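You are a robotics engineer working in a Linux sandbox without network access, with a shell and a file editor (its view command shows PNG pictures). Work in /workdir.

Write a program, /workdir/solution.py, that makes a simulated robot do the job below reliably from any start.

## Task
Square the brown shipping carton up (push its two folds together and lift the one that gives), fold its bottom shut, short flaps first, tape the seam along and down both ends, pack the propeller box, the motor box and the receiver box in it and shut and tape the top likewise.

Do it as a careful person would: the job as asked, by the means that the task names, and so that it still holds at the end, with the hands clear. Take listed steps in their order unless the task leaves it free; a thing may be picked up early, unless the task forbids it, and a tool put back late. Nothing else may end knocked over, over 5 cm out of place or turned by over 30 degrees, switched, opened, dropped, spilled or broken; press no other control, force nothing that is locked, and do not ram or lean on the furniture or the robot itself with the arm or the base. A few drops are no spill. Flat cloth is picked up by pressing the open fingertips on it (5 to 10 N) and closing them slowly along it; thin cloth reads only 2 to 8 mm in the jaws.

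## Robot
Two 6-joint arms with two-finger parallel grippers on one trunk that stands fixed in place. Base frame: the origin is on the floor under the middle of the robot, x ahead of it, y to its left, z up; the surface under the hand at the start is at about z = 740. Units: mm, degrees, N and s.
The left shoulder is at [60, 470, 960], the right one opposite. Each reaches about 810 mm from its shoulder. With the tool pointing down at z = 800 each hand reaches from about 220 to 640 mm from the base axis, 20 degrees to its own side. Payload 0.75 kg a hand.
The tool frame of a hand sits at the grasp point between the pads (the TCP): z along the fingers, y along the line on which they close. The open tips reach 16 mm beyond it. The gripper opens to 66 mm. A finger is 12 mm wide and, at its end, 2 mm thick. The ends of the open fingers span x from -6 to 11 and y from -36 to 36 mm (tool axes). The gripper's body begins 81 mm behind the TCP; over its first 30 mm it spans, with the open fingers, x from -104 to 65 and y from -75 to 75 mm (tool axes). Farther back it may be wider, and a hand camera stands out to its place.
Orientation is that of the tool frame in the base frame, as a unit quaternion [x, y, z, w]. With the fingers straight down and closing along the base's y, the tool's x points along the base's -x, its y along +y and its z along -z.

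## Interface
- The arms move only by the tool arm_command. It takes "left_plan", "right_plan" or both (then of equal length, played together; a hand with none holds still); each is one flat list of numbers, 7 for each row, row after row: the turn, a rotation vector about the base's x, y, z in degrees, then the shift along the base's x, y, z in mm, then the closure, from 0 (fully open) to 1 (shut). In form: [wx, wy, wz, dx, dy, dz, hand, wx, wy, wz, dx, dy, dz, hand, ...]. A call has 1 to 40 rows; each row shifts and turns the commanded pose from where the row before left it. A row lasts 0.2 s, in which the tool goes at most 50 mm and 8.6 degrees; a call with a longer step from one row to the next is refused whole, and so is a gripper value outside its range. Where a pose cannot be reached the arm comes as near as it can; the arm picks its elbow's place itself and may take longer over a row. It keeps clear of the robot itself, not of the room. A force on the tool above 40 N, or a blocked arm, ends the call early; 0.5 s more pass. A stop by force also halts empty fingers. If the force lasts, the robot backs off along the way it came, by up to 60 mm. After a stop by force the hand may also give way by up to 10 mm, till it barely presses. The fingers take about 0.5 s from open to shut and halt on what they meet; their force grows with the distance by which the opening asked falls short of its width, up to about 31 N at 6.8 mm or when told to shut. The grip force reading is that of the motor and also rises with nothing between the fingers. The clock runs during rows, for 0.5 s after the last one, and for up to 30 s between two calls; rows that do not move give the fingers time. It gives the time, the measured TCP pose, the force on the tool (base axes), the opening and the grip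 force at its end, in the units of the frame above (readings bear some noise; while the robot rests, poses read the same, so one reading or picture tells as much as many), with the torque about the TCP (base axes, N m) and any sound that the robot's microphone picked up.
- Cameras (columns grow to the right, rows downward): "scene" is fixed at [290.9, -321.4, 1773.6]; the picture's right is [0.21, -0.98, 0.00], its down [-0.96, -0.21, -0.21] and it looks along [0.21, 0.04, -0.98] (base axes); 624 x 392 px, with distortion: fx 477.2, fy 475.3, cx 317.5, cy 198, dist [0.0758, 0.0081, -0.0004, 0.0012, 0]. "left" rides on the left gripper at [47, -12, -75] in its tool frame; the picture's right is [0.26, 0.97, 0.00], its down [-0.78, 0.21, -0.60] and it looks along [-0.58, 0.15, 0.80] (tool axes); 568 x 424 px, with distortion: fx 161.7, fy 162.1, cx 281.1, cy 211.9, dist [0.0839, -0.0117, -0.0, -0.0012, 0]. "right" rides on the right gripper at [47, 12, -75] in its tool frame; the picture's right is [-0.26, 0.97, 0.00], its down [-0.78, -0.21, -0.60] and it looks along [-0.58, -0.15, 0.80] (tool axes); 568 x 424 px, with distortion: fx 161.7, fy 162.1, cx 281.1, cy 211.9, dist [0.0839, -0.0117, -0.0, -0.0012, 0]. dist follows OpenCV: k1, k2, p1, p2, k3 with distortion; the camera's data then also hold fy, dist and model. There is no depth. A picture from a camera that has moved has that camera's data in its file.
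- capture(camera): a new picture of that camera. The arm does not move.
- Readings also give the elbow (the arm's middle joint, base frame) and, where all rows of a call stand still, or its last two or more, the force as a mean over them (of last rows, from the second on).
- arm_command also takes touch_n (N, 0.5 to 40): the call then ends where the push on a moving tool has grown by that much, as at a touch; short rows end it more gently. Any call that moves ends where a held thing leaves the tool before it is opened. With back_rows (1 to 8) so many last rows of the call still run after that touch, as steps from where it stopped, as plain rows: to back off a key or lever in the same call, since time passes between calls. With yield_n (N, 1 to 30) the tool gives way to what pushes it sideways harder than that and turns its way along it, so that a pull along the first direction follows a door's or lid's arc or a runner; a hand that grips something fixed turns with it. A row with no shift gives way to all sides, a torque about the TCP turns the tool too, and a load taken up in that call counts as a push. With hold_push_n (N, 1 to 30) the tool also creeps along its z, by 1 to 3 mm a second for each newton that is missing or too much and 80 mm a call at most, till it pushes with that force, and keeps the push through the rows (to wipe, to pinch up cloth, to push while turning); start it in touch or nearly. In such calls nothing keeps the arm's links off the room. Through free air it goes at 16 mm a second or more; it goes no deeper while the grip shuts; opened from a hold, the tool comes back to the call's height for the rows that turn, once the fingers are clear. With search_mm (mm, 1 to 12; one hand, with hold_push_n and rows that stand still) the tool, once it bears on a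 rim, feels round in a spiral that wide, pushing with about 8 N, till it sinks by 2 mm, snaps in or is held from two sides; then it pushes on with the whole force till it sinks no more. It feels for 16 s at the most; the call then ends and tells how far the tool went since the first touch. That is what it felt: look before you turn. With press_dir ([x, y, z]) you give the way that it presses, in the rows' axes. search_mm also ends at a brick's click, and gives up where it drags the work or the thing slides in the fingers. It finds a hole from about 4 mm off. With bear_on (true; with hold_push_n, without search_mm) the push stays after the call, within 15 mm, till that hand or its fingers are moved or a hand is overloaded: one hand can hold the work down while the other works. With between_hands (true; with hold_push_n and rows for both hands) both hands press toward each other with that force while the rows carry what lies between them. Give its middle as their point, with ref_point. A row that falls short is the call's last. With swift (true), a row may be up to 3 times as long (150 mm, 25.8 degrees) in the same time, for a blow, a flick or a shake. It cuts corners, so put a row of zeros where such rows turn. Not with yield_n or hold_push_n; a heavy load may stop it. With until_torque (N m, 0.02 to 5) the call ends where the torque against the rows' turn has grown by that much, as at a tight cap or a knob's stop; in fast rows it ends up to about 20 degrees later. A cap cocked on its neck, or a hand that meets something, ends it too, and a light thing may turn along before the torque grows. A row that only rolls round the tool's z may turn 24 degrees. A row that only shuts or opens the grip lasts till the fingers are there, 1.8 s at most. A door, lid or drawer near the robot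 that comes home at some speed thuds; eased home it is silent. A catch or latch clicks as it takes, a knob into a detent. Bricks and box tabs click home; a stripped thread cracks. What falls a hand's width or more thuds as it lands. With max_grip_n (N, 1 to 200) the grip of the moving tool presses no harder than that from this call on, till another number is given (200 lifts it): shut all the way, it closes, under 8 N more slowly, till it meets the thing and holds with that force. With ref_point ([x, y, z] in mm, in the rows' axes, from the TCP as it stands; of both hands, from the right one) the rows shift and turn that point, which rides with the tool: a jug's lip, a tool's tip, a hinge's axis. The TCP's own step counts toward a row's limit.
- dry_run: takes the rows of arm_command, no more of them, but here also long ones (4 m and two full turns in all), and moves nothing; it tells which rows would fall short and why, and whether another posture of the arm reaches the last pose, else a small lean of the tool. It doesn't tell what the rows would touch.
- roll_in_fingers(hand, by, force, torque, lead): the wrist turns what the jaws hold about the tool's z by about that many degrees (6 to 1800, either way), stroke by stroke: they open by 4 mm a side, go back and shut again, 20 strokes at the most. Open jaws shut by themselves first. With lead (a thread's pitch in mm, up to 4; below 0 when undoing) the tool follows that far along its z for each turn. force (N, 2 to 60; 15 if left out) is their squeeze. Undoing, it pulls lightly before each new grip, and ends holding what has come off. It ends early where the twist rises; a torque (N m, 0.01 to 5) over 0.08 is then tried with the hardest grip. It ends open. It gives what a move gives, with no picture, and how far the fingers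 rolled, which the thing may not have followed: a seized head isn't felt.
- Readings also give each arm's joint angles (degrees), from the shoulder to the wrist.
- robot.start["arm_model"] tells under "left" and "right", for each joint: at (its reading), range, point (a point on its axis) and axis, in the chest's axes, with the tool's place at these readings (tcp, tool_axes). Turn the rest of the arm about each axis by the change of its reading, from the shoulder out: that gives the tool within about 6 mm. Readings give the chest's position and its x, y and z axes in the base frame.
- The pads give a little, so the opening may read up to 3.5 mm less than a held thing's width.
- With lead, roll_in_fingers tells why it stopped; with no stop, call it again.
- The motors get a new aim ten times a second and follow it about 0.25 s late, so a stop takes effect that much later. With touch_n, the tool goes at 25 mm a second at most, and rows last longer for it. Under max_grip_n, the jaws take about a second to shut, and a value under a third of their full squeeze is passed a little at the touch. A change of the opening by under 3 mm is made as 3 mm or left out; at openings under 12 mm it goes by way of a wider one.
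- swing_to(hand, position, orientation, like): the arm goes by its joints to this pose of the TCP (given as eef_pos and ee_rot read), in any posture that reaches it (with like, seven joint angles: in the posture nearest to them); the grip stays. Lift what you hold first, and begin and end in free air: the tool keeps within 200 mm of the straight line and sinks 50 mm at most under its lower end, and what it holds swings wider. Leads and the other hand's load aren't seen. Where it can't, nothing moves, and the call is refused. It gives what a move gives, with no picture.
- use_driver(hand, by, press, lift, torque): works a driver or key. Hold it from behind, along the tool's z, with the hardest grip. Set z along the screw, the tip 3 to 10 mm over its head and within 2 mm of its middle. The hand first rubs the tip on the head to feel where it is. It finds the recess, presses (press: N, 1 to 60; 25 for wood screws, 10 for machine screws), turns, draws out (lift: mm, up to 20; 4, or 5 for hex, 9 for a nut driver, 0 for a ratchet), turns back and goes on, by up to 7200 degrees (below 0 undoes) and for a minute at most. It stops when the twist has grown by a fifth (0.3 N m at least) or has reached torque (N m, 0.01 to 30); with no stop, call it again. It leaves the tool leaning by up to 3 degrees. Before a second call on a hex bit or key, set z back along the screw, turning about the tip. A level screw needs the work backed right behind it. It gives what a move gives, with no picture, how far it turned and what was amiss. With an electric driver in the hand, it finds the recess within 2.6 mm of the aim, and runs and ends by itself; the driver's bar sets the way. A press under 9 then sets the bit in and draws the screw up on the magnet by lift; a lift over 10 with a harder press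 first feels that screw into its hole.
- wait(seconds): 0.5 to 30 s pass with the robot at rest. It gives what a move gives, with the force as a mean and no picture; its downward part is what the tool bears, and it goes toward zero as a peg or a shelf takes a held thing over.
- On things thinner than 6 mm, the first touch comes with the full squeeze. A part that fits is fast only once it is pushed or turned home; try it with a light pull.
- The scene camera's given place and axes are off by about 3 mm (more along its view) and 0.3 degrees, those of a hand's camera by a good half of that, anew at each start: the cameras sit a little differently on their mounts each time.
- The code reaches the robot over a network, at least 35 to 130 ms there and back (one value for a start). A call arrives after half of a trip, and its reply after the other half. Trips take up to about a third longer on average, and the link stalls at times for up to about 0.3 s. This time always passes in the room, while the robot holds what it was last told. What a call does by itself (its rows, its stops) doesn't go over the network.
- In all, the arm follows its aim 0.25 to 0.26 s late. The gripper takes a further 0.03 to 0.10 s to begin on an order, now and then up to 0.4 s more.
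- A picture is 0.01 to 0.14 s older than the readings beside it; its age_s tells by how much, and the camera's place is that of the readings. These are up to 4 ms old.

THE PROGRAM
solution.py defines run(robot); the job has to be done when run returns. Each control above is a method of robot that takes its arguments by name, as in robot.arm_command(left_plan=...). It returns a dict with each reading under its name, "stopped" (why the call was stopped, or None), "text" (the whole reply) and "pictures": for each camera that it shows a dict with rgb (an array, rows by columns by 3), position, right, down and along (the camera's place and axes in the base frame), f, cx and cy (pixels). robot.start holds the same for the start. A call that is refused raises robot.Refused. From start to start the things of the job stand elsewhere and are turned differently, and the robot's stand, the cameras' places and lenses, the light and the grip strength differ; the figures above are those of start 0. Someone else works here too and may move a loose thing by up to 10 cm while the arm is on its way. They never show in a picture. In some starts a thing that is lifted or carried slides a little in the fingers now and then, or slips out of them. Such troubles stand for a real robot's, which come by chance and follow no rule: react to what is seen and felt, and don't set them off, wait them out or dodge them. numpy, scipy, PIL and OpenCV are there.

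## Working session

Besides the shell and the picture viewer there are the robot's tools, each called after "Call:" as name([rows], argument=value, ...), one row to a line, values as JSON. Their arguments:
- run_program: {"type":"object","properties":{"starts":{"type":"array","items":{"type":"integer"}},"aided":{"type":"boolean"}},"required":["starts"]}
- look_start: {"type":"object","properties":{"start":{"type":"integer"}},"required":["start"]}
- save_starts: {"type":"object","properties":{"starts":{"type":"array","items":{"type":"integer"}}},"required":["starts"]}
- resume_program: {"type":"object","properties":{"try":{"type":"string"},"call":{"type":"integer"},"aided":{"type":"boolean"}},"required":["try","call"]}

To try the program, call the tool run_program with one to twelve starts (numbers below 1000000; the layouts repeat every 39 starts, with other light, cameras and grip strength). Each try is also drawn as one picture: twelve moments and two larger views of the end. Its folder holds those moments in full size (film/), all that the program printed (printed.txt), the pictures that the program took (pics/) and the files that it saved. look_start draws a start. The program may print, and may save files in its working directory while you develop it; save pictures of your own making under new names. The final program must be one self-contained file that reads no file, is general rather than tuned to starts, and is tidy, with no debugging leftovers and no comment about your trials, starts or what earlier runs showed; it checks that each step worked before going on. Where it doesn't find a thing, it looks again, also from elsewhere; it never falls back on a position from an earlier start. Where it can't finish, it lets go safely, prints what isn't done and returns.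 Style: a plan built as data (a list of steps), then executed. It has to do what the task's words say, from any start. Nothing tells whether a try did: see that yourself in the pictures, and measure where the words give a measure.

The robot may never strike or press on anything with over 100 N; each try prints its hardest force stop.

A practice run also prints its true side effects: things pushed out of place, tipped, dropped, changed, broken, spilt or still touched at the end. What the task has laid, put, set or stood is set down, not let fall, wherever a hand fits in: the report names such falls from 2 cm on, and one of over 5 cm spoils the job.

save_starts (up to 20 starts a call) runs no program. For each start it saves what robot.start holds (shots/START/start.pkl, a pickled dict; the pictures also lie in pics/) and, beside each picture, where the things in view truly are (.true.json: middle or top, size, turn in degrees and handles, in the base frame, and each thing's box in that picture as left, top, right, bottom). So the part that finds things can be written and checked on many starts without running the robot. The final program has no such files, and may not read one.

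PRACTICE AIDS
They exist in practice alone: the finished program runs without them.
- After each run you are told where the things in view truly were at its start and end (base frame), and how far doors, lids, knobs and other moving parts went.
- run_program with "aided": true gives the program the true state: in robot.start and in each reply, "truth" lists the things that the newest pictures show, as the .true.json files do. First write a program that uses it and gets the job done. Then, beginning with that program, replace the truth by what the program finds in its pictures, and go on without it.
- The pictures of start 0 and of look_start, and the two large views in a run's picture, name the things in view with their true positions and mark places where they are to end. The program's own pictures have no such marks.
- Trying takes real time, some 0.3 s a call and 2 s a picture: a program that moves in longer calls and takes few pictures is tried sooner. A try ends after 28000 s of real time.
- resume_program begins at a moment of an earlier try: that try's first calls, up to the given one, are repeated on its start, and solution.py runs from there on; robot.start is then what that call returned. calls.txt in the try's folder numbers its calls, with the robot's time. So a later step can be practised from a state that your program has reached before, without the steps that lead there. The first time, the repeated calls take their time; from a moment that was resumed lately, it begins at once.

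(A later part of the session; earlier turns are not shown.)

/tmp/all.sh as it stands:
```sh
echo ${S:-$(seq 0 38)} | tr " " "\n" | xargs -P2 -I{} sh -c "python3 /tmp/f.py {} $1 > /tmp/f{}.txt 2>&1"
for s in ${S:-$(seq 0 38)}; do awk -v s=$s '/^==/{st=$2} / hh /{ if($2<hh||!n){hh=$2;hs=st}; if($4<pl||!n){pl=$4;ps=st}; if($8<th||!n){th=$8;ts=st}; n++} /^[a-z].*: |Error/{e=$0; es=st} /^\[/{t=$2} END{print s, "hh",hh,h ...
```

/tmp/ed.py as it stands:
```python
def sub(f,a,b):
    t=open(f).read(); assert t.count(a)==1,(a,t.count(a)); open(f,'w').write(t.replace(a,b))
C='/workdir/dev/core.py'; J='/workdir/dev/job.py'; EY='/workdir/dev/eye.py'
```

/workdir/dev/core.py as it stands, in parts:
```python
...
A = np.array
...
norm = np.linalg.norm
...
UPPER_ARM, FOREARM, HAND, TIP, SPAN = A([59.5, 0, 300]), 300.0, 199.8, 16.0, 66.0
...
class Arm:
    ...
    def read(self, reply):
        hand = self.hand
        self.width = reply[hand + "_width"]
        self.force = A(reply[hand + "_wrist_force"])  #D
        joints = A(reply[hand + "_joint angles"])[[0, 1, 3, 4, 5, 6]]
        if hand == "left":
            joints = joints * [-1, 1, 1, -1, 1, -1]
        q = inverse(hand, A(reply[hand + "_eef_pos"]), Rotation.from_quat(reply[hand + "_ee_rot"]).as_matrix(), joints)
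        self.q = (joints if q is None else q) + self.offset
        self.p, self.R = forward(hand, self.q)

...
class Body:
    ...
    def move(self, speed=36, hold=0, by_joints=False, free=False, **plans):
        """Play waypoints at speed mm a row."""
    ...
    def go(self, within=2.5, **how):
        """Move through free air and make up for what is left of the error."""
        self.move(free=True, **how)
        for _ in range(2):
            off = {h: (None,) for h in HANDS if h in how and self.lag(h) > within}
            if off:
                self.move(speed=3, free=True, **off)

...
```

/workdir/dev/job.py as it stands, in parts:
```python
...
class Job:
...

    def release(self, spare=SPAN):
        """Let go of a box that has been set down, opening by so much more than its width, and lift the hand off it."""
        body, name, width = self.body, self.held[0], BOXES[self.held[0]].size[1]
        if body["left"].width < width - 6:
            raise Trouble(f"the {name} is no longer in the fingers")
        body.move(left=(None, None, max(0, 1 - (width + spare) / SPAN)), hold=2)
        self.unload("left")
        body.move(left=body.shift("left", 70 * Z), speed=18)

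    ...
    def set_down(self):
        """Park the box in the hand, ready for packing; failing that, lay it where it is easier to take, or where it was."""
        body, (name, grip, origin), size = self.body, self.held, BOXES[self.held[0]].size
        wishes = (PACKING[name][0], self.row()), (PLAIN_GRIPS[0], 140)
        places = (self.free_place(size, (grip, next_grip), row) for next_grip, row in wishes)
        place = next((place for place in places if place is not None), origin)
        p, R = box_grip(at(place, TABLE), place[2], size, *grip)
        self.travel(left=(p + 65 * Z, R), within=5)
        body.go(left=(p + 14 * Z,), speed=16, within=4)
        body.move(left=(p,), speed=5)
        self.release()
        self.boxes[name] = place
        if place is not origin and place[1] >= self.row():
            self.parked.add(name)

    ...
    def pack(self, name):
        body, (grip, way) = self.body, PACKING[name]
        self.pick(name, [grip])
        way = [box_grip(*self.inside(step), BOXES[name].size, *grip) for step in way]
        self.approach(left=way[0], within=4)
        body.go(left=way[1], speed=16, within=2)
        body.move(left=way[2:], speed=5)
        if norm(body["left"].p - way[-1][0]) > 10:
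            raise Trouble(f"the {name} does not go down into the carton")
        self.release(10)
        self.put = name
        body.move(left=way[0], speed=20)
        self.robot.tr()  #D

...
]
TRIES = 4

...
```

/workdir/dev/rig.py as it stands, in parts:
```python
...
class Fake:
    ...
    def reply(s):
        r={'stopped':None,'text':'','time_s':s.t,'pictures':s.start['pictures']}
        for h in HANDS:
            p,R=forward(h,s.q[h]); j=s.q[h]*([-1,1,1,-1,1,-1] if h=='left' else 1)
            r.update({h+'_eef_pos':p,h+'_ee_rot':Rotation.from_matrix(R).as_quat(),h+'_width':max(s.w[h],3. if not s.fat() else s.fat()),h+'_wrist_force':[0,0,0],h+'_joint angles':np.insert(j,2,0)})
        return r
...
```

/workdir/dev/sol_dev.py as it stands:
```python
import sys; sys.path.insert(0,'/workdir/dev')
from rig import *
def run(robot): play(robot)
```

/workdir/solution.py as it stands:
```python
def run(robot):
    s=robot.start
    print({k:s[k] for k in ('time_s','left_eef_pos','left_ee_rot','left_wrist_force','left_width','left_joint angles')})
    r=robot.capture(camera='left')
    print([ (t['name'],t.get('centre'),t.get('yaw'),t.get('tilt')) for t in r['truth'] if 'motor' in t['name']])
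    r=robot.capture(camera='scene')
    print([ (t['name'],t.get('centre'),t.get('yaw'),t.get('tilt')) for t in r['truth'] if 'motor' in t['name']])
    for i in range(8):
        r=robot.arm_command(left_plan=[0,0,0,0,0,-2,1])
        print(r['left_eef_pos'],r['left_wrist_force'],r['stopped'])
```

```bash
cd /workdir; cat > /tmp/e1.py <<'EOF'
exec(open('/tmp/ed.py').read())
sub(C,'''        self.force = A(reply[hand + "_wrist_force"])  #D
''','''        self.force = A(reply[hand + "_wrist_force"])
''')
sub(J,'''    def release(self, spare=SPAN):''','''    def lower(self, p):
        """Lower the box in the hand toward a pose, step by step. It may have slid in the fingers, and touch down early."""
        body, arm, forces = self.body, self.body["left"], []
        for step in np.linspace(arm.goal[0], p, math.ceil(norm(p - arm.goal[0]) / 4) + 1)[1:]:
            body.move(left=(step,))
            forces.append(arm.force[2])
            if forces[-1] > min(forces) + 11:
                break
        print('    lowered', A(forces), round(arm.p[2] - p[2], 1))  #D

    def release(self, spare=SPAN):''')
sub(J,'''        body.go(left=(p + 14 * Z,), speed=16, within=4)
        body.move(left=(p,), speed=5)
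        self.release()''','''        body.go(left=(p + 30 * Z,), speed=16, within=4)
        self.lower(p)
        self.release()''')
sub(J,'''        body.move(left=way[2:], speed=5)
        if norm(body["left"].p - way[-1][0]) > 10:''','''        self.lower(way[2][0])
        if norm(body["left"].p - way[2][0]) > 25:''')
sub(J,'TRIES = 4','TRIES = 5')
EOF
python3 /tmp/e1.py; S="22 5" NOISE=1 NEAR=12 sh /tmp/all.sh; cp dev/sol_dev.py solution.py
```

```text
22 hh 11 catch_flap plat 10 catch_flap leaf -32 make_room 820s]  
5 hh 12 catch_flap plat 14 tape leaf -18 make_room 813s]  
```

Call:
run_program(starts=[251,250,249,243,255,256], aided=true)

```text
start 251: the program ran to its end; ended at 870 s after 543 calls; force stops 0; side effects: none; picture: runs/124_start251/film.png
truly, at the start (base frame, mm): brown shipping carton middle [466.0, -110.0, 742.0], turned -71.0 degrees; propeller box middle [450.0, 97.0, 757.0], turned 18.0 degrees; brown shipping carton inside top [424.0, -125.0, 828.0], turned -71.0 degrees; motor box middle [419.0, 249.0, 760.0], turned -151.0 degrees; receiver box middle [604.0, 183.0, 755.0], turned -37.0 degrees; brown shipping carton left bottom flap middle [370.0, -106.0, 749.0], turned to 0.0 degrees (shut 90.0, open 0.0); brown shipping carton front bottom flap middle [378.0, -141.0, 742.0], turned to 0.0 degrees (shut 90.0, open 0.0); brown shipping carton left wall middle [455.0, -77.0, 749.0], turned to 2.0 degrees (shut 90.0, open 0.0); brown shipping carton back bottom flap middle [433.0, -301.0, 752.0], turned to 0.0 degrees (shut 90.0, open 0.0); brown shipping carton back wall middle [521.0, -271.0, 752.0], turned to 178.0 degrees (shut 90.0, open 0.0); brown shipping carton left top flap middle [540.0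, -48.0, 749.0], turned to 0.0 degrees (shut 90.0, open 0.0); brown shipping carton front top flap middle [555.0, -80.0, 742.0], turned to 0.0 degrees (shut 90.0, open 0.0); brown shipping carton back top flap middle [610.0, -241.0, 752.0], turned to 0.0 degrees (shut 90.0, open 0.0)
truly, at the end (base frame, mm): brown shipping carton middle [424.0, -17.0, 792.0], turned -20.0 degrees; brown shipping carton back wall middle [371.0, -182.0, 792.0], turned to 92.3 degrees (shut 90.0, open 0.0); brown shipping carton back top flap middle [386.0, -142.0, 843.0], turned to 90.2 degrees (shut 90.0, open 0.0); brown shipping carton left top flap middle [324.0, -71.0, 835.0], turned to 95.9 degrees (shut 90.0, open 0.0); red tape gun middle [546.0, -519.0, 769.0], turned 22.0 degrees; brown shipping carton right top flap middle [471.0, -128.0, 837.0], turned to 92.9 degrees (shut 90.0, open 0.0)
truly, parts that move: brown shipping carton left bottom flap turns from 90 (shut) to 0 (open) degrees: 0 at the start, -1.6 to 158.5 on the way, 89.8 at the end; brown shipping carton front bottom flap turns from 90 (shut) to 0 (open) degrees: 0 at the start, -7.4 to 90.4 on the way, 90 at the end; brown shipping carton left wall turns from 90 (shut) to 0 (open) degrees: 2 at the start, 2 to 135 on the way, 87.7 at the end; brown shipping carton back bottom flap turns from 90 (shut) to 0 (open) degrees: 0 at the start, -57.7 to 90.4 on the way, 90 at the end; brown shipping carton back wall turns from 90 (shut) to 0 (open) degrees: 178 at the start, 45 to 178 on the way, 92.3 at the end; brown shipping carton left top flap turns from 90 (shut) to 0 (open) degrees: 0 at the start, -1.3 to 163.2 on the way, 95.9 at the end; brown shipping carton front top flap turns from 90 (shut)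 to 0 (open) degrees: 0 at the start, -64.3 to 90.4 on the way, 90.4 at the end; brown shipping carton back top flap turns from 90 (shut) to 0 (open) degrees: 0 at the start, -64.3 to 90.4 on the way, 90.2 at the end

start 250: the program ran to its end; ended at 925 s after 549 calls; force stops 0; side effects: none; picture: runs/124_start250/film.png
truly, at the start (base frame, mm): brown shipping carton middle [445.0, -147.0, 742.0], turned -95.0 degrees; propeller box middle [420.0, 71.0, 757.0], turned 91.0 degrees; brown shipping carton inside top [401.0, -143.0, 828.0], turned -95.0 degrees; motor box middle [560.0, 254.0, 760.0], turned 120.0 degrees; receiver box middle [617.0, 50.0, 755.0], turned 80.0 degrees; brown shipping carton left bottom flap middle [359.0, -104.0, 749.0], turned to 0.0 degrees (shut 90.0, open 0.0); brown shipping carton front bottom flap middle [352.0, -139.0, 742.0], turned to 0.0 degrees (shut 90.0, open 0.0); brown shipping carton left wall middle [448.0, -112.0, 749.0], turned to 2.0 degrees (shut 90.0, open 0.0); brown shipping carton back bottom flap middle [338.0, -308.0, 752.0], turned to 0.0 degrees (shut 90.0, open 0.0); brown shipping carton back wall middle [431.0, -316.0, 752.0], turned to 178.0 degrees (shut 90.0, open 0.0); brown shipping carton left top flap middle [538.0, -120.0, 749.0], turned to 0.0 degrees (shut 90.0, open 0.0); brown shipping carton front top flap middle [539.0, -155.0, 742.0], turned to 0.0 degrees (shut 90.0, open 0.0); brown shipping carton back top flap middle [525.0, -324.0, 752.0], turned to 0.0 degrees (shut 90.0, open 0.0)
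truly, at the end (base frame, mm): brown shipping carton middle [422.0, -18.0, 792.0], turned -20.0 degrees; brown shipping carton back wall middle [368.0, -183.0, 792.0], turned to 92.1 degrees (shut 90.0, open 0.0); brown shipping carton back top flap middle [383.0, -142.0, 843.0], turned to 90.1 degrees (shut 90.0, open 0.0); brown shipping carton left top flap middle [322.0, -72.0, 836.0], turned to 94.3 degrees (shut 90.0, open 0.0); red tape gun middle [519.0, -570.0, 769.0], turned 16.0 degrees; brown shipping carton right top flap middle [469.0, -128.0, 837.0], turned to 93.0 degrees (shut 90.0, open 0.0)
truly, parts that move: brown shipping carton left bottom flap turns from 90 (shut) to 0 (open) degrees: 0 at the start, -1.4 to 156.6 on the way, 89.8 at the end; brown shipping carton front bottom flap turns from 90 (shut) to 0 (open) degrees: 0 at the start, -7.3 to 90.3 on the way, 90 at the end; brown shipping carton left wall turns from 90 (shut) to 0 (open) degrees: 2 at the start, 2 to 135 on the way, 87.9 at the end; brown shipping carton back bottom flap turns from 90 (shut) to 0 (open) degrees: 0 at the start, -57.1 to 90.5 on the way, 90 at the end; brown shipping carton back wall turns from 90 (shut) to 0 (open) degrees: 178 at the start, 45 to 178 on the way, 92.1 at the end; brown shipping carton left top flap turns from 90 (shut) to 0 (open) degrees: 0 at the start, -1.3 to 160.2 on the way, 94.3 at the end; brown shipping carton front top flap turns from 90 (shut) to 0 (open) degrees: 0 at the start, -64.7 to 90.4 on the way, 90.4 at the end; brown shipping carton back top flap turns from 90 (shut) to 0 (open) degrees: 0 at the start, -64.6 to 90.4 on the way, 90.1 at the end

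start 249: the program ran to its end; ended at 888 s after 553 calls; force stops 0; side effects: none; picture: runs/124_start249/film.png
truly, at the start (base frame, mm): propeller box middle [469.0, 169.0, 757.0], turned -21.0 degrees; brown shipping carton inside top [467.0, -213.0, 828.0], turned -111.0 degrees; motor box middle [322.0, -17.0, 760.0], turned 43.0 degrees; receiver box middle [492.0, 5.0, 755.0], turned -28.0 degrees; brown shipping carton back bottom flap middle [359.0, -353.0, 752.0], turned to 0.0 degrees (shut 90.0, open 0.0); brown shipping carton back wall middle [447.0, -387.0, 752.0], turned to 178.0 degrees (shut 90.0, open 0.0); brown shipping carton front bottom flap middle [421.0, -195.0, 742.0], turned to 0.0 degrees (shut 90.0, open 0.0); brown shipping carton left bottom flap middle [438.0, -163.0, 749.0], turned to 0.0 degrees (shut 90.0, open 0.0); brown shipping carton left wall middle [521.0, -196.0, 749.0], turned to 2.0 degrees (shut 90.0, open 0.0); brown shipping carton back top flap middle [534.0, -421.0, 752.0], turned to 0.0 degrees (shut 90.0, open 0.0); brown shipping carton front top flap middle [596.0, -263.0, 742.0], turned to 0.0 degrees (shut 90.0, open 0.0); brown shipping carton left top flap middle [605.0, -229.0, 749.0], turned to 0.0 degrees (shut 90.0, open 0.0); leaflet middle [787.0, -231.0, 873.0], turned -97.0 degrees; red tape gun middle [501.0, -615.0, 769.0], turned -14.0 degrees
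truly, at the end (base frame, mm): brown shipping carton middle [389.0, -26.0, 792.0], turned -19.0 degrees; brown shipping carton back wall middle [338.0, -192.0, 792.0], turned to 92.0 degrees (shut 90.0, open 0.0); brown shipping carton back top flap middle [352.0, -152.0, 843.0], turned to 90.2 degrees (shut 90.0, open 0.0); brown shipping carton left top flap middle [289.0, -82.0, 835.0], turned to 95.2 degrees (shut 90.0, open 0.0); brown shipping carton right top flap middle [437.0, -136.0, 837.0], turned to 93.3 degrees (shut 90.0, open 0.0); red tape gun middle [503.0, -603.0, 769.0], turned -1.0 degrees
truly, parts that move: brown shipping carton back bottom flap turns from 90 (shut) to 0 (open) degrees: 0 at the start, -62.7 to 90.4 on the way, 90 at the end; brown shipping carton back wall turns from 90 (shut) to 0 (open) degrees: 178 at the start, 45 to 178 on the way, 92 at the end; brown shipping carton front bottom flap turns from 90 (shut) to 0 (open) degrees: 0 at the start, -7.6 to 90.4 on the way, 90 at the end; brown shipping carton left bottom flap turns from 90 (shut) to 0 (open) degrees: 0 at the start, -1.4 to 158.1 on the way, 89.8 at the end; brown shipping carton left wall turns from 90 (shut) to 0 (open) degrees: 2 at the start, 2 to 135 on the way, 88 at the end; brown shipping carton back top flap turns from 90 (shut) to 0 (open) degrees: 0 at the start, -64.4 to 90.4 on the way, 90.2 at the end; brown shipping carton front top flap turns from 90 (shut) to 0 (open) degrees: 0 at the start, -60.4 to 90.4 on the way, 90.4 at the end; brown shipping carton left top flap turns from 90 (shut) to 0 (open) degrees: 0 at the start, -1.3 to 162.5 on the way, 95.2 at the end

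start 243: the program ran to its end; ended at 1045 s after 660 calls; force stops 0; side effects: none; picture: runs/124_start243/film.png
truly, at the start (base frame, mm): brown shipping carton middle [385.0, -105.0, 742.0], turned -90.0 degrees; propeller box middle [475.0, 112.0, 757.0], turned -89.0 degrees; brown shipping carton inside top [340.0, -105.0, 828.0], turned -90.0 degrees; motor box middle [356.0, 182.0, 760.0], turned 141.0 degrees; receiver box middle [572.0, 143.0, 755.0], turned 165.0 degrees; brown shipping carton left bottom flap middle [295.0, -70.0, 749.0], turned to 0.0 degrees (shut 90.0, open 0.0); brown shipping carton front bottom flap middle [291.0, -105.0, 742.0], turned to 0.0 degrees (shut 90.0, open 0.0); brown shipping carton left wall middle [385.0, -70.0, 749.0], turned to 2.0 degrees (shut 90.0, open 0.0); brown shipping carton back bottom flap middle [291.0, -275.0, 752.0], turned to 0.0 degrees (shut 90.0, open 0.0); brown shipping carton back wall middle [385.0, -275.0, 752.0], turned to 178.0 degrees (shut 90.0, open 0.0); brown shipping carton left top flap middle [475.0, -70.0, 749.0], turned to 0.0 degrees (shut 90.0, open 0.0); brown shipping carton front top flap middle [479.0, -105.0, 742.0], turned to 0.0 degrees (shut 90.0, open 0.0); brown shipping carton back top flap middle [479.0, -275.0, 752.0], turned to 0.0 degrees (shut 90.0, open 0.0)
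truly, at the end (base frame, mm): brown shipping carton middle [391.0, -28.0, 792.0], turned -18.0 degrees; red tape gun middle [403.0, -542.0, 769.0], turned 12.0 degrees; brown shipping carton back wall middle [339.0, -194.0, 792.0], turned to 91.3 degrees (shut 90.0, open 0.0); brown shipping carton back top flap middle [353.0, -153.0, 843.0], turned to 90.3 degrees (shut 90.0, open 0.0); brown shipping carton left top flap middle [291.0, -85.0, 836.0], turned to 94.8 degrees (shut 90.0, open 0.0); brown shipping carton right top flap middle [440.0, -137.0, 837.0], turned to 92.6 degrees (shut 90.0, open 0.0); brown shipping carton front top flap middle [377.0, -69.0, 843.0], turned to 90.5 degrees (shut 90.0, open 0.0)
truly, parts that move: brown shipping carton left bottom flap turns from 90 (shut) to 0 (open) degrees: 0 at the start, -1.4 to 158.3 on the way, 89.8 at the end; brown shipping carton front bottom flap turns from 90 (shut) to 0 (open) degrees: 0 at the start, -6.4 to 90.4 on the way, 90 at the end; brown shipping carton left wall turns from 90 (shut) to 0 (open) degrees: 2 at the start, 2 to 134.8 on the way, 88.7 at the end; brown shipping carton back bottom flap turns from 90 (shut) to 0 (open) degrees: 0 at the start, -63.7 to 90.4 on the way, 90 at the end; brown shipping carton back wall turns from 90 (shut) to 0 (open) degrees: 178 at the start, 45.2 to 178 on the way, 91.3 at the end; brown shipping carton left top flap turns from 90 (shut) to 0 (open) degrees: 0 at the start, -1.3 to 160 on the way, 94.8 at the end; brown shipping carton front top flap turns from 90 (shut) to 0 (open) degrees: 0 at the start, -63.6 to 90.5 on the way, 90.5 at the end; brown shipping carton back top flap turns from 90 (shut) to 0 (open) degrees: 0 at the start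, -63.5 to 90.7 on the way, 90.3 at the end

start 255: the program ran to its end; ended at 867 s after 541 calls; force stops 0; side effects: none; picture: runs/124_start255/film.png
truly, at the start (base frame, mm): propeller box middle [563.0, 49.0, 757.0], turned -73.0 degrees; brown shipping carton inside top [436.0, -167.0, 828.0], turned -111.0 degrees; motor box middle [343.0, 32.0, 760.0], turned 65.0 degrees; receiver box middle [571.0, 180.0, 755.0], turned -161.0 degrees; brown shipping carton back bottom flap middle [330.0, -308.0, 752.0], turned to 0.0 degrees (shut 90.0, open 0.0); brown shipping carton back wall middle [418.0, -341.0, 752.0], turned to 178.0 degrees (shut 90.0, open 0.0); brown shipping carton front bottom flap middle [390.0, -149.0, 742.0], turned to 0.0 degrees (shut 90.0, open 0.0); brown shipping carton left bottom flap middle [406.0, -118.0, 749.0], turned to 0.0 degrees (shut 90.0, open 0.0); brown shipping carton left wall middle [490.0, -149.0, 749.0], turned to 2.0 degrees (shut 90.0, open 0.0); brown shipping carton back top flap middle [506.0, -374.0, 752.0], turned to 0.0 degrees (shut 90.0, open 0.0); brown shipping carton front top flap middle [566.0, -215.0, 742.0], turned to 0.0 degrees (shut 90.0, open 0.0); brown shipping carton left top flap middle [575.0, -181.0, 749.0], turned to 0.0 degrees (shut 90.0, open 0.0); red tape gun middle [442.0, -564.0, 769.0], turned 8.0 degrees
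truly, at the end (base frame, mm): brown shipping carton middle [387.0, -25.0, 792.0], turned -20.0 degrees; brown shipping carton back wall middle [334.0, -190.0, 792.0], turned to 92.2 degrees (shut 90.0, open 0.0); brown shipping carton back top flap middle [349.0, -150.0, 843.0], turned to 90.2 degrees (shut 90.0, open 0.0); red tape gun middle [447.0, -563.0, 769.0], turned 9.0 degrees; brown shipping carton right top flap middle [434.0, -136.0, 837.0], turned to 93.0 degrees (shut 90.0, open 0.0); brown shipping carton left top flap middle [287.0, -80.0, 836.0], turned to 94.4 degrees (shut 90.0, open 0.0)
truly, parts that move: brown shipping carton back bottom flap turns from 90 (shut) to 0 (open) degrees: 0 at the start, -61.9 to 90.4 on the way, 90 at the end; brown shipping carton back wall turns from 90 (shut) to 0 (open) degrees: 178 at the start, 45 to 178 on the way, 92.2 at the end; brown shipping carton front bottom flap turns from 90 (shut) to 0 (open) degrees: 0 at the start, -7.6 to 90.3 on the way, 90 at the end; brown shipping carton left bottom flap turns from 90 (shut) to 0 (open) degrees: 0 at the start, -1.4 to 155.1 on the way, 89.8 at the end; brown shipping carton left wall turns from 90 (shut) to 0 (open) degrees: 2 at the start, 2 to 135 on the way, 87.8 at the end; brown shipping carton back top flap turns from 90 (shut) to 0 (open) degrees: 0 at the start, -64.3 to 90.4 on the way, 90.2 at the end; brown shipping carton front top flap turns from 90 (shut) to 0 (open) degrees: 0 at the start, -64.5 to 90.4 on the way, 90.4 at the end; brown shipping carton left top flap turns from 90 (shut) to 0 (open) degrees: 0 at the start, -1.3 to 161 on the way, 94.4 at the end

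start 256: the program ran to its end; ended at 1006 s after 573 calls; force stops 0; side effects: none; picture: runs/124_start256/film.png
truly, at the start (base frame, mm): brown shipping carton middle [336.0, -79.0, 742.0], turned -102.0 degrees; propeller box middle [423.0, 168.0, 757.0], turned 67.0 degrees; brown shipping carton inside top [292.0, -70.0, 828.0], turned -102.0 degrees; motor box middle [226.0, 160.0, 760.0], turned -127.0 degrees; receiver box middle [558.0, 172.0, 755.0], turned -63.0 degrees; red tape gun middle [475.0, -531.0, 769.0], turned -15.0 degrees; brown shipping carton right top flap middle [383.0, -298.0, 745.0], turned to -0.0 degrees (shut 90.0, open 0.0); brown shipping carton back top flap middle [394.0, -264.0, 752.0], turned to 0.0 degrees (shut 90.0, open 0.0); brown shipping carton left bottom flap middle [255.0, -27.0, 749.0], turned to 0.0 degrees (shut 90.0, open 0.0); brown shipping carton right wall middle [295.0, -280.0, 745.0], turned to 2.0 degrees (shut 90.0, open 0.0); brown shipping carton left wall middle [343.0, -45.0, 749.0], turned to 2.0 degrees (shut 90.0, open 0.0); brown shipping carton back wall middle [302.0, -245.0, 752.0], turned to 178.0 degrees (shut 90.0, open 0.0); brown shipping carton front bottom flap middle [244.0, -60.0, 742.0], turned to 0.0 degrees (shut 90.0, open 0.0); brown shipping carton left top flap middle [431.0, -63.0, 749.0], turned to 0.0 degrees (shut 90.0, open 0.0); brown shipping carton front top flap middle [428.0, -98.0, 742.0], turned to 0.0 degrees (shut 90.0, open 0.0); brown shipping carton back bottom flap middle [210.0, -227.0, 752.0], turned to 0.0 degrees (shut 90.0, open 0.0)
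truly, at the end (base frame, mm): brown shipping carton middle [401.0, -30.0, 792.0], turned -21.0 degrees; brown shipping carton back wall middle [346.0, -195.0, 792.0], turned to 92.3 degrees (shut 90.0, open 0.0); brown shipping carton back top flap middle [361.0, -154.0, 843.0], turned to 90.1 degrees (shut 90.0, open 0.0); red tape gun middle [486.0, -529.0, 769.0], turned -13.0 degrees; brown shipping carton left top flap middle [301.0, -83.0, 837.0], turned to 93.0 degrees (shut 90.0, open 0.0)
truly, parts that move: brown shipping carton right top flap turns from 90 (shut) to 0 (open) degrees: -0 at the start, -0 to 158.7 on the way, 93.5 at the end; brown shipping carton back top flap turns from 90 (shut) to 0 (open) degrees: 0 at the start, -64.7 to 90.4 on the way, 90.1 at the end; brown shipping carton left bottom flap turns from 90 (shut) to 0 (open) degrees: 0 at the start, -0.1 to 156.9 on the way, 89.8 at the end; brown shipping carton right wall turns from 90 (shut) to 0 (open) degrees: 2 at the start, 2 to 134.9 on the way, 87.7 at the end; brown shipping carton left wall turns from 90 (shut) to 0 (open) degrees: 2 at the start, 2 to 134.9 on the way, 87.7 at the end; brown shipping carton back wall turns from 90 (shut) to 0 (open) degrees: 178 at the start, 45.1 to 178 on the way, 92.3 at the end; brown shipping carton front bottom flap turns from 90 (shut) to 0 (open) degrees: 0 at the start, -7.1 to 90.3 on the way, 90 at the end; brown shipping carton left top flap turns from 90 (shut) to 0 (open) degrees: 0 at the start, -0.7 to 158.2 on the way, 93 at the end
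```

```bash
cd /workdir; dev/S 124; grep -H lowered runs/124*/log.txt | sed 's/runs.124_start//; s/.log.txt: *lowered//'; grep -H "BOX" runs/124*/log.txt | sed 's/runs.124_start//; s/.log.txt: *//' | awk -F'BOX' '{a[$1]=a[$1]" |"$2} END{for(k in a) print k, a[k]}' | cut -c1-300
```

```text
== 124_start243: ALL DONE [658 1045s  [0.98, 0.2, 1 [1.0, 1.0, 1.0 [1.0, 1.0, 1.0  1.06 1.0; 1.02 1.0; 0.36 1.0;
     shut and tape the bottom: stopped in row 5 (right hand): the held thing left the tool; the commanded pose is now the measured one
== 124_start249: ALL DONE [551 888s  [1.0, 1.0, 1.0 [1.0, 1.0, 1.0  0.9 0.99; 0.81 1.0; 0.0 1.0;
== 124_start250: ALL DONE [547 924s  [1.0, 1.0, 1.0 [1.0, 1.0, 1.0  0.92 0.98; 0.9 1.0; 0.0 1.0;
== 124_start251: ALL DONE [541 870s  [1.0, 1.0, 1.0 [1.0, 1.0, 1.0  0.8 0.99; 0.9 1.0; 0.29 1.0;
== 124_start255: ALL DONE [539 867s  [1.0, 1.0, 1.0 [1.0, 1.0, 1.0  0.89 0.99; 0.83 1.0; 0.0 1.0;
== 124_start256: ALL DONE [571 1005s  [1.0, 1.0, 1.0 [1.0, 1.0, 1.0  0.36 0.6; 0.89 1.0; 0.85 1.0;
243 [ 2.8  3.1  4.1  4.2  3.1  2.3  2.6 12.1] 1.8
243 [4.6 3.4 4.3 3.9 3.4 2.9 2.5 3.7] 0.2
243 [2.5 3.7 3.  2.2 3.3 3.2 2.7 5.9] 1.9
243 [2.6 3.3 2.3 2.5 2.3 3.2 3.  3.1 2.7 2.8 3.2 2.3 2.8 2.7] 1.4
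243 [3.4 1.3 3.2 2.8 2.9 1.9 3.2 2.  2.7 3.2 1.6 2.5 2.4 4.  5.7] 2.3
243 [0.3 2.4 2.5 3.3 3.  3.1 5.2] 2.8
249 [2.2 2.5 3.4 3.7 3.6 3.4 4.3 2.9] -0.7
249 [1.6 3.1 3.5 1.3 2.1 2.8 3.5 2.9] 1.1
249 [3.5 3.1 4.6 3.6 3.8 3.2 3.3 3.3] 2.3
249 [2.5 4.5 2.4 3.3 3.3 3.  3.6 3.4 3.3 2.8 2.8 3.2 2.7 6.7] -0.0
249 [0.2 1.3 2.4 2.  2.8 2.7 2.6 3.2 2.6 2.7 2.3 1.1 3.  3.1 4.1] 2.3
249 [1.  0.7 3.7 1.4 3.1 5.8 9.8] 5.1
250 [2.3 3.2 2.5 2.7 3.7 3.7 3.9 3.7] -0.1
250 [4.  2.1 2.9 3.1 2.9 3.1 3.2 3.2] 1.0
250 [3.8 3.7 4.5 4.4 5.8 5.3 4.5 4.7] 1.1
250 [2.5 2.3 2.7 3.  3.5 2.9 2.7 3.3 2.4 3.  2.6 2.7 3.  4.5] -0.9
250 [0.4 2.7 2.  2.6 3.2 2.5 3.1 2.7 3.1 2.3 2.4 2.2 1.6 5.1 8.5] -0.6
250 [-3.6  0.1  2.2  1.8  3.2  2.7  2.6] 3.4
251 [2.5 3.5 3.9 2.2 2.8 2.6 4.  2.7] 0.1
251 [3.3 3.  3.  2.8 3.4 2.2 2.9 6.8] 2.9
251 [2.4 3.2 3.6 2.7 3.  4.7 8.5 8.3] 6.3
251 [0.9 3.2 2.8 2.6 3.5 2.8 2.9 3.8 3.1 3.2 2.2 2.6 4.  4.3] 1.1
251 [1.  3.1 2.5 2.5 1.9 2.8 2.4 2.9 3.4 1.7 1.9 2.  1.1 2.3 2.8] 1.3
251 [ 5.2  7.9 10.5 13.2 17.1] 22.5
255 [2.3 2.1 2.9 3.4 3.4 2.2 2.3 2.5] 1.6
255 [2.9 4.5 2.3 3.1 3.3 3.7 2.7 3.3] 2.1
255 [4.  3.4 3.2 3.3 4.1 4.4 4.3 5.1] 1.0
255 [3.  3.6 2.6 3.5 3.1 2.6 2.9 2.6 2.8 2.9 4.  2.4 2.7 6.6] 1.3
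255 [1.2 1.9 2.8 2.5 2.2 2.4 1.8 2.8 2.2 2.1 2.8 2.4 2.2 1.7 3.1] 1.4
255 [-0.7  1.7  2.2  1.5  3.   2.6  4.3] 3.3
256 [3.  3.2 3.9 3.1 4.2 4.5 4.1 3.9] 1.2
256 [2.5 3.2 2.7 2.8 2.8 3.5 2.7 3. ] 1.3
256 [0.4 3.  0.8 2.6 2.8 3.  2.5 2.3] 0.0
256 [-3.1  1.4  1.7  3.   2.3  2.8  3.6  2.6  2.5  3.   1.6  2.6  3.2  3.7] 1.5
256 [-3.9  0.9  2.2  2.3  2.6  2.1  2.9  2.1  2.3  2.7  2.3  2.1  2.6  2.4  3.6] 1.9
256 [1.  2.2 3.1 2.7 3.  4.2 6.1] 4.1
243  | prop 24.5 -7 -2 6 | prop 26.5 -8 -2 6 | moto -38.4 -23 -2 0 | prop 27.5 -8 -1 6 | moto -22.5 -24 -1 6 | prop 27.5 -8 -1 7 | moto -22.5 -24 -1 6 | rece -1.3 -22 -1 6 | prop 27.0 -9 -1 7 | moto -23.1 -25 -1 6 | rece -1.6 -22 -1 6 | prop 26.6 -9 -1 7 | moto -22.6 -26 -1 6 | rece -1.6 -23 -1 6 | 
249  | prop 19.9 2 1 5 | prop 24.9 1 1 6 | moto -39.3 -9 1 0 | prop 27.9 1 1 6 | moto -22.4 -10 1 6 | prop 27.9 1 1 6 | moto -22.4 -10 1 6 | rece -1.5 -17 0 6 | prop 27.6 -1 1 7 | moto -21.8 -10 1 6 | rece -1.0 -17 0 6 | prop 28.2 -0 1 7 | moto -22.1 -10 1 6 | rece -1.1 -17 0 6 | prop 28.2 -0 1 7 | 
250  | prop 20.9 -1 1 6 | prop 27.9 -1 3 7 | moto -37.5 -16 0 0 | prop 27.9 -1 3 7 | moto -22.5 -17 1 6 | prop 27.9 -1 3 7 | moto -22.5 -17 2 6 | rece -2.7 -25 1 6 | prop 27.3 -1 2 6 | moto -22.3 -17 1 6 | rece -3.1 -25 1 6 | prop 27.3 -1 2 6 | moto -22.3 -17 1 6 | rece -3.1 -25 1 6 | moto -22.6 -16
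251  | prop 23.9 -0 1 6 | prop 26.9 -1 2 7 | moto -33.0 -15 0 8 | prop 29.9 -1 0 2 | moto -19.0 -15 0 5 | prop 27.9 -1 0 7 | rece -4.3 -21 1 6 | prop 29.1 -1 0 7 | moto -20.2 -14 0 6 | rece -2.3 -21 1 6 | prop 28.2 -1 0 7 | moto -21.0 -15 0 5 | rece -4.0 -22 1 6 | prop 29.2 -1 0 7 | moto -21.3 -14 0
255  | prop 23.4 0 0 6 | prop 28.3 -2 1 7 | moto -36.1 -11 0 0 | prop 29.3 -2 1 6 | moto -21.1 -12 0 5 | prop 29.3 -2 1 6 | rece -0.4 -19 0 6 | prop 29.7 -2 1 7 | moto -20.6 -11 1 6 | rece 0.1 -18 0 6 | prop 28.5 -2 1 7 | moto -21.9 -12 1 5 | rece -0.8 -19 1 6 | prop 28.5 -2 1 7 | moto -20.9 -12 1 5
256  | prop 18.6 6 -1 5 | prop 20.6 4 0 5 | moto -42.9 -7 0 0 | prop 23.6 3 0 6 | moto -25.9 -8 0 6 | prop 23.6 3 1 6 | rece -5.2 -16 1 6 | prop 23.4 4 1 6 | moto -26.6 -8 1 6 | rece -5.0 -15 1 6 | prop 23.5 4 0 6 | rece -4.9 -16 0 6 | prop 23.8 3 1 6 | rece -4.9 -16 1 6 | prop 23.8 3 1 6 | rece -4.
```

```bash
cd /workdir; grep -n "lowered" runs/124_start251/log.txt | tail -1; awk '/== pack receiver/{f=1} f{print; n++} n>32{exit}' runs/124_start251/log.txt | cut -c1-170; echo ------; grep -n "held thing" runs/124_start243/log.txt; awk '/== tape/{f=1} f{print; n++} n>110{exit}' runs/124_start243/log.txt | cut -c1-190
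```

```text
470:    lowered [ 5.2  7.9 10.5 13.2 17.1] 22.5
== pack receiver box
[382 613s]  L p[627 291 830] e[-2 1 -2] r[0 0 0] F[-3 2 1] w66
      cand [603.9 289.3  -0.6] 1.0 0.75 0.9
      cand [603.9 289.3  -0.5] 1.0 0.75 0.9
   box receiver box [603.9 289.3  -0.6] [[592.0, 296.0, 755.0], 0.0]
[384 614s]  L p[634 288 793] e[-1 -1 1] r[0 0 0] F[-13 5 2] w66
[385 616s]  L p[634 289 761] e[-1 0 -1] r[0 0 0] F[-4 0 5] w66
[386 617s]  L p[635 288 761] e[0 -1 -1] r[0 0 0] F[4 -2 0] w53
[387 619s]  L p[634 287 825] e[-1 -2 -7] r[0 0 0] F[1 0 -6] w53
[388 623s]  L p[391 -9 966] e[-2 -1 -1] r[0 0 0] F[-9 11 -3] w53
    glimpse [ 0.  -0.2 -0.   0. ] 0.88 0.7
[390 626s]  L p[406 -8 838] e[0 -1 4] r[0 0 0] F[0 -2 5] w53
[391 627s]  L p[405 -8 835] e[-1 -1 1] r[0 0 -1] F[-9 10 3] w53
[392 628s]  L p[407 -9 832] e[0 -2 2] r[-1 0 0] F[1 -2 5] w53
[393 628s]  L p[407 -10 830] e[1 -3 4] r[-1 0 0] F[-2 2 8] w53
[394 629s]  L p[407 -10 830] e[1 -3 8] r[-1 0 0] F[1 -1 10] w53
[395 630s]  L p[409 -10 830] e[3 -3 11] r[-1 -1 0] F[-2 1 13] w53
[396 631s]  L p[410 -11 830] e[4 -4 15] r[-1 -1 0] F[0 1 17] w53
    lowered [ 5.2  7.9 10.5 13.2 17.1] 22.5
[397 632s]  L p[408 -6 812] e[1 1 -3] r[0 0 0] F[1 -3 3] w65
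[398 634s]  L p[408 -6 877] e[2 1 -7] r[1 1 0] F[3 -4 -5] w65
[399 635s]  L p[397 -7 959] e[4 1 -8] r[1 1 0] F[1 -2 -6] w65
    truth [393.0, 93.0, 792.0] 1.0 90 BBF=90 fBF=90 LBF=90 RBF=90 BTF=-31 fTF=-31 BW=92 LW=88 RW=88
    BOX prop 27.9 -1 0 7
    BOX rece -4.3 -21 1 6
== packed receiver box
[401 639s]  L p[239 438 1051] e[-1 -2 1] r[0 -1 0] F[4 -1 3] w65
   carton [ 402.5    3.4 -178.8   91.7  -30.3   -0.1  -30.7    1.5] 0.91
    inside 0.29 1.0
#### 14 fold the top's short flaps
== slide short flaps
    slide ('right', 1, 0, 20, 0) 11.210417031524052
[404 643s]  R p[405 -141 934] e[-3 0 -3] r[0 0 0] F[-5 -4 0] w66
------
297:[259 378s] stopped in row 5 (right hand): the held thing left the tool;thud R p[411 -560 972] e[0 0 0] r[0 0 0] F[0 -1 -1] w0
298:shut and tape the bottom: stopped in row 5 (right hand): the held thing left the tool; the commanded pose is now the measured one
== tape
[198 311s]  R p[506 -279 1123] e[2 1 0] r[0 1 0] F[-11 -2 -10] w22
[199 313s]  R p[546 -159 1084] e[-3 -1 1] r[0 0 0] F[-12 -7 -8] w22
[200 314s]  R p[549 -158 1085] e[0 0 1] r[0 0 0] F[-13 -7 -8] w22
      ro [-159   -2  -49] slip [-7 -1 -4 -1  2 -1] 0.49 true [-154   -2  -46] psi 90 cant -0
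[202 316s]  R p[537 -153 1082] e[3 1 -8] r[0 1 0] F[17 8 0] w22
[203 317s]  R p[534 -154 1087] e[0 0 -3] r[0 0 0] F[13 7 -4] w22
[204 318s]  R p[535 -154 1091] e[1 0 0] r[0 0 0] F[18 8 0] w22
[205 319s] rip R p[521 -144 1090] e[-3 7 0] r[0 0 2] F[17 6 -2] w22
      ro [-137   -5  -45] slip [-7 -1 -4 -1  2 -3] 0.50 true [-132   -4  -42] psi 88 cant -1
[207 320s] rip R p[506 -144 1110] e[-4 5 1] r[0 -1 3] F[21 5 0] w22
      ro [-132    4  -22] slip [-4  2 -7  1  2 -3] 0.47 true [-132    3  -23] psi 84 cant -1
[209 322s] rip R p[485 -131 1123] e[-4 4 0] r[0 0 2] F[17 7 -1] w22
      ro [-132   -2   -8] slip [-4  2 -7  1  2 -3] 0.51 true [-133   -3  -10] psi 76 cant -1
[211 323s]  R p[457 -122 1136] e[-3 4 2] r[0 0 1] F[12 8 1] w22
      ro [-130   -9    5] slip [-7 -1 -4 -1  1 -3] 0.51 true [-125   -4    5] psi 71 cant -2
[213 325s]  R p[411 -117 1140] e[-4 2 3] r[0 0 0] F[10 10 0] w22
      ro [-107    7   15] slip [-8 -1 -4 -1  2 -2] 0.51 true [-102   12   14] psi 64 cant -0
[215 326s]  R p[399 -109 1132] e[-5 1 2] r[0 0 1] F[8 9 2] w22
      ro [-101    4   10] slip [-8 -1 -4 -1  2 -2] 0.52 true [-98   8  10] psi 61 cant -0
[217 327s]  R p[384 -103 1132] e[-9 1 1] r[0 0 2] F[7 7 5] w22
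      ro [-85   2  10] slip [-8 -1 -4 -1  2 -2] 0.51 true [-80   6   9] psi 62 cant -0
[219 329s]  R p[387 -104 1134] e[-3 -3 3] r[1 0 0] F[0 0 -8] w22
      ro [-87   3  11] slip [-8 -1 -4 -1  1 -2] 0.51 true [-81   9  10] psi 62 cant -0
[221 333s]  L p[368 -26 947] e[1 4 -2] r[0 0 0] F[-4 3 18] w66
[222 334s]  R p[348 -86 1121] e[-9 1 3] r[0 0 2] F[5 8 6] w22
      ro [-71  -2  12] slip [-7 -1 -4 -1  2 -2] 0.53 true [-66   3   9] psi 54 cant 1
[224 336s]  R p[294 -67 1099] e[-7 1 0] r[-1 0 2] F[1 1 6] w22
      ro [-48  -0  13] slip [-7 -0 -4 -1  2 -3] 0.54 true [-43   5   9] psi 42 cant 2
[226 338s] snap R p[252 -53 1090] e[-7 0 1] r[-2 0 2] F[2 1 5] w22
      ro [-14   1  14] slip [-7  1 -4 -1  2 -5] 0.54 true [-9  4 10] psi 38 cant 2
[228 340s]  R p[214 -39 1088] e[-8 -1 3] r[-1 0 2] F[2 -3 2] w22
      ro [25 -1 14] slip [-7  1 -4 -0  2 -5] 0.53 true [28  2 10] psi 37 cant 1
[230 342s]  R p[180 -27 1084] e[-7 -1 3] r[-2 0 2] F[3 -6 0] w22
      ro [57  2 14] slip [-7  1 -4 -0  2 -5] 0.52 true [60  3  9] psi 36 cant 1
[232 344s]  R p[148 -15 1076] e[-7 -2 4] r[-2 0 2] F[2 -7 0] w22
      ro [87  2 13] slip [-6  1 -5 -0  2 -4] 0.51 true [88  1 10] psi 33 cant 1
[234 345s]  R p[133 -7 1071] e[-5 -2 3] r[-1 0 1] F[3 -9 -1] w22
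      ro [99 -2 13] slip [-5  1 -6 -0  2 -4] 0.51 true [99  1 10] psi 31 cant 1
[236 346s]  R p[120 -3 1069] e[-4 -2 6] r[0 0 1] F[3 -8 -2] w22
      ro [109  -1  14] slip [-7  1 -5 -0  2 -4] 0.51 true [111  -0  10] psi 30 cant -0
[238 348s]  R p[103 4 1062] e[3 -3 6] r[0 0 0] F[3 -8 -3] w22
      ro [124  -1  10] slip [-7  1 -5 -1  2 -3] 0.49 true [126   1   7] psi 29 cant -0
[240 349s]  R p[87 9 1047] e[2 -3 7] r[1 0 0] F[3 -7 -3] w22
      ro [134  -2   4] slip [-9 -0 -3 -1  2 -2] 0.49 true [139  -1  -3] psi 27 cant -1
[242 351s]  R p[92 4 1034] e[6 -4 7] r[2 1 -1] F[-6 1 0] w22
      ro [131   3 -16] slip [-10  -1  -3  -2   3   1] 0.47 true [137   6 -21] psi 29 cant -1
[244 352s]  R p[96 5 1018] e[7 -4 6] r[2 1 -1] F[-5 1 0] w23
      ro [127   1 -31] slip [-10  -2  -1  -2   3   3] 0.43 true [134   5 -38] psi 29 cant -1
[246 353s]  R p[94 5 1003] e[7 -3 5] r[2 2 -1] F[-7 3 0] w23
      ro [126  -0 -42] slip [-9 -2 -2 -2  3  4] 0.42 true [133   3 -50] psi 28 cant -1
[248 355s]  R p[119 -3 1036] e[8 -4 2] r[3 1 -2] F[-9 13 -7] w23
      ro [127  -3 -40] slip [-8 -3 -3 -2  3  5] 0.39 true [134   0 -45] psi 39 cant -2
[250 357s]  R p[141 -11 1060] e[8 -3 2] r[1 0 -1] F[-7 6 -8] w23
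      ro [128   4 -35] slip [-7 -2 -3 -3  4  5] 0.39 true [134   7 -38] psi 47 cant -1
[252 358s]  R p[176 -22 1087] e[12 -5 9] r[1 -1 -1] F[-7 10 -2] w23
      ro [128   3 -27] slip [-4  1 -6 -3  6  5] 0.39 true [134   4 -28] psi 57 cant 0
[254 360s]  R p[209 -32 1103] e[8 -7 12] r[2 -1 -1] F[-6 5 -2] w24
      ro [127   4 -26] slip [-7  1 -2 -6 11  4] 0.34 true [138  -0 -25] psi 69 cant 0
[256 365s]  R p[87 -127 1182] e[3 -5 6] r[1 0 0] F[-3 7 0] w22
[257 367s]  L p[392 -4 1005] e[1 1 -4] r[0 0 0] F[1 -1 -5] w66
== return_gun
[259 378s] stopped in row 5 (right hand): the held thing left the tool;thud R p[411 -560 972] e[0 0 0] r[0 0 0] F[0 -1 -1] w0
shut and tape the bottom: stopped in row 5 (right hand): the held thing left the tool; the commanded pose is now the measured one
[260 380s]  L p[392 -4 1012] e[0 -1 3] r[0 0 0] F[0 1 -5] w66
[261 382s]  L p[400 13 1082] e[1 -2 7] r[-1 -1 0] F[1 -2 -6] w66
[262 383s]  R p[411 -560 979] e[0 0 7] r[-1 -1 0] F[6 -4 -3] w22
[263 385s]  R p[390 -562 1042] e[-1 1 6] r[-1 -1 1] F[1 0 -4] w22
[264 389s]  L p[237 436 1067] e[-3 -4 17] r[1 -2 -1] F[4 -2 3] w66
[265 396s]  R p[240 -442 1057] e[0 -2 7] r[1 0 1] F[0 -1 -5] w22
   gun 0 [ 551.6 -528.    55.1] 1.01 [[554.0, -530.0, 769.0], 55.0, 0]
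    drag gun [ 551.6 -528.    55.1] [ 400.6 -544.8   11.3] 20
[267 399s]  R p[529 -580 849] e[-1 8 5] r[-1 0 0] F[-8 1 0] w66
[268 401s]  R p[534 -587 844] e[4 2 0] r[-1 0 1] F[-9 2 2] w66
   gun 0 [ 552.5 -528.2   56.7] 0.86 [[554.0, -530.0, 769.0], 55.0, 0]
[270 402s]  R p[532 -587 843] e[2 1 -1] r[0 0 0] F[8 -1 -2] w66
[271 404s]  R p[528 -588 766] e[-2 1 2] r[0 0 0] F[1 -1 4] w66
[272 405s]  R p[529 -589 765] e[-1 -1 1] r[0 0 0] F[-6 1 4] w22
[273 411s]  R p[344 -572 765] e[1 2 1] r[0 1 0] F[8 -2 -8] w22
[274 413s]  R p[343 -573 766] e[0 1 2] r[0 0 -1] F[7 -2 -5] w66
[275 415s]  R p[345 -573 847] e[2 1 3] r[0 0 -1] F[0 1 -7] w66
[276 417s]  R p[243 -439 1053] e[3 1 3] r[1 0 0] F[1 0 -2] w66
   gun 0 [ 400.9 -540.6   12.1] 0.88 [[402.0, -544.0, 769.0], 11.0, 0]
== sealed
   carton [ 380.8 -105.6 -198.1   92.4   90.    90.    90.1   90. ] 0.79
[280 424s]  L p[212 -77 923] e[8 6 -10] r[4 1 -1] F[0 11 1] w66
[282 428s]  L p[232 -29 946] e[6 1 -3] r[2 1 2] F[-1 -11 -4] w66
[284 431s]  L p[176 -50 976] e[3 -2 3] r[1 -2 -1] F[2 10 1] w66
[286 437s]  L p[242 443 1057] e[2 3 7] r[1 -1 0] F[4 0 3] w66
    sealed [np.float64(0.9818181818181818), np.float64(0.2), 1] {'name': 'red tape gun', 'centre': [402.0, -544.0, 769.0], 'size': [307.0, 125.0, 58.0], 'yaw': 11.0, 'tilt': 0, 'foot_top_z':
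== slide seam
== fold_long
[287 442s]  L p[377 52 928] e[8 5 0] r[-1 0 2] F[-7 5 1] w66
[288 443s]  L p[372 49 929] e[3 2 1] r[0 0 0] F[-8 7 0] w66
[289 446s]  R p[311 -193 994] e[-1 -3 0] r[1 0 0] F[-5 -5 -1] w66
    glimpse [-0.2  0.  -0.2 -0.2] 0.64 0.86
[291 447s]  L p[357 14 926] e[-2 -1 -1] r[0 0 0] F[-8 7 1] w66 R p[319 -175 975] e[1 -1 -1] r[0 0 0] F[-5 -4 -1] w66
[292 448s]  L p[359 10 927] e[1 1 -1] r[0 0 0] F[-7 7 1] w66 R p[321 -164 970] e[0 1 0] r[0 0 0] F[-5 -6 -2] w66
[293 450s]  L p[359 10 927] e[2 1 0] r[0 0 0] F[1 -1 2] w66 R p[320 -161 933] e[-2 0 -2] r[0 0 1] F[-4 -5 3] w66
    truth [407.0, -29.0, 876.0] 163.0 90 BBF=90 fBF=53 LBF=93 RBF=92 BTF=2 BW=92 LW=88 RW=88
[295 453s]  L p[343 -41 1001] e[3 0 -2] r[0 0 0] F[-8 10 -1] w66 R p[320 -161 932] e[-2 0 -2] r[0 0 1] F[1 2 14] w66
[296 455s]  L p[334 -74 969] e[4 1 -9] r[1 0 0] F[-4 7 2] w66 R p[321 -160 933] e[-2 0 -2] r[0 0 0] F[-1 -2 8] w66
    truth [407.0, -28.0, 876.0] 163.0 90 BBF=90 fBF=74 LBF=93 RBF=92 BW=92 LW=88 RW=88
[298 457s]  L p[325 -88 946] e[0 2 -3] r[0 0 1] F[0 -2 10] w66 R p[320 -161 932] e[-2 0 -2] r[0 0 0] F[1 1 11] w66
    truth [407.0, -29.0, 876.0] 163.0 90 BBF=90 fBF=90 LBF=93 RBF=92 BTF=2 BW=92 LW=88 RW=88
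[300 458s]  L p[325 -87 946] e[0 2 -3] r[0 0 1] F[-6 7 17] w66 R p[323 -159 935] e[1 1 1] r[0 0 0] F[1 2 -5] w66
[301 460s]  R p[310 -199 1015] e[0 0 0] r[0 0 0] F[1 1 -6] w66
[302 462s]  R p[244 -440 1051] e[4 0 1] r[0 -1 0] F[4 1 3] w66
   carton [ 383.8 -109.5 -197.2   89.6   90.    90.    90.    90. ] 0.82
== take_gun
[304 469s]  R p[330 -567 853] e[-4 5 1] r[0 0 0] F[2 -1 3] w66
```

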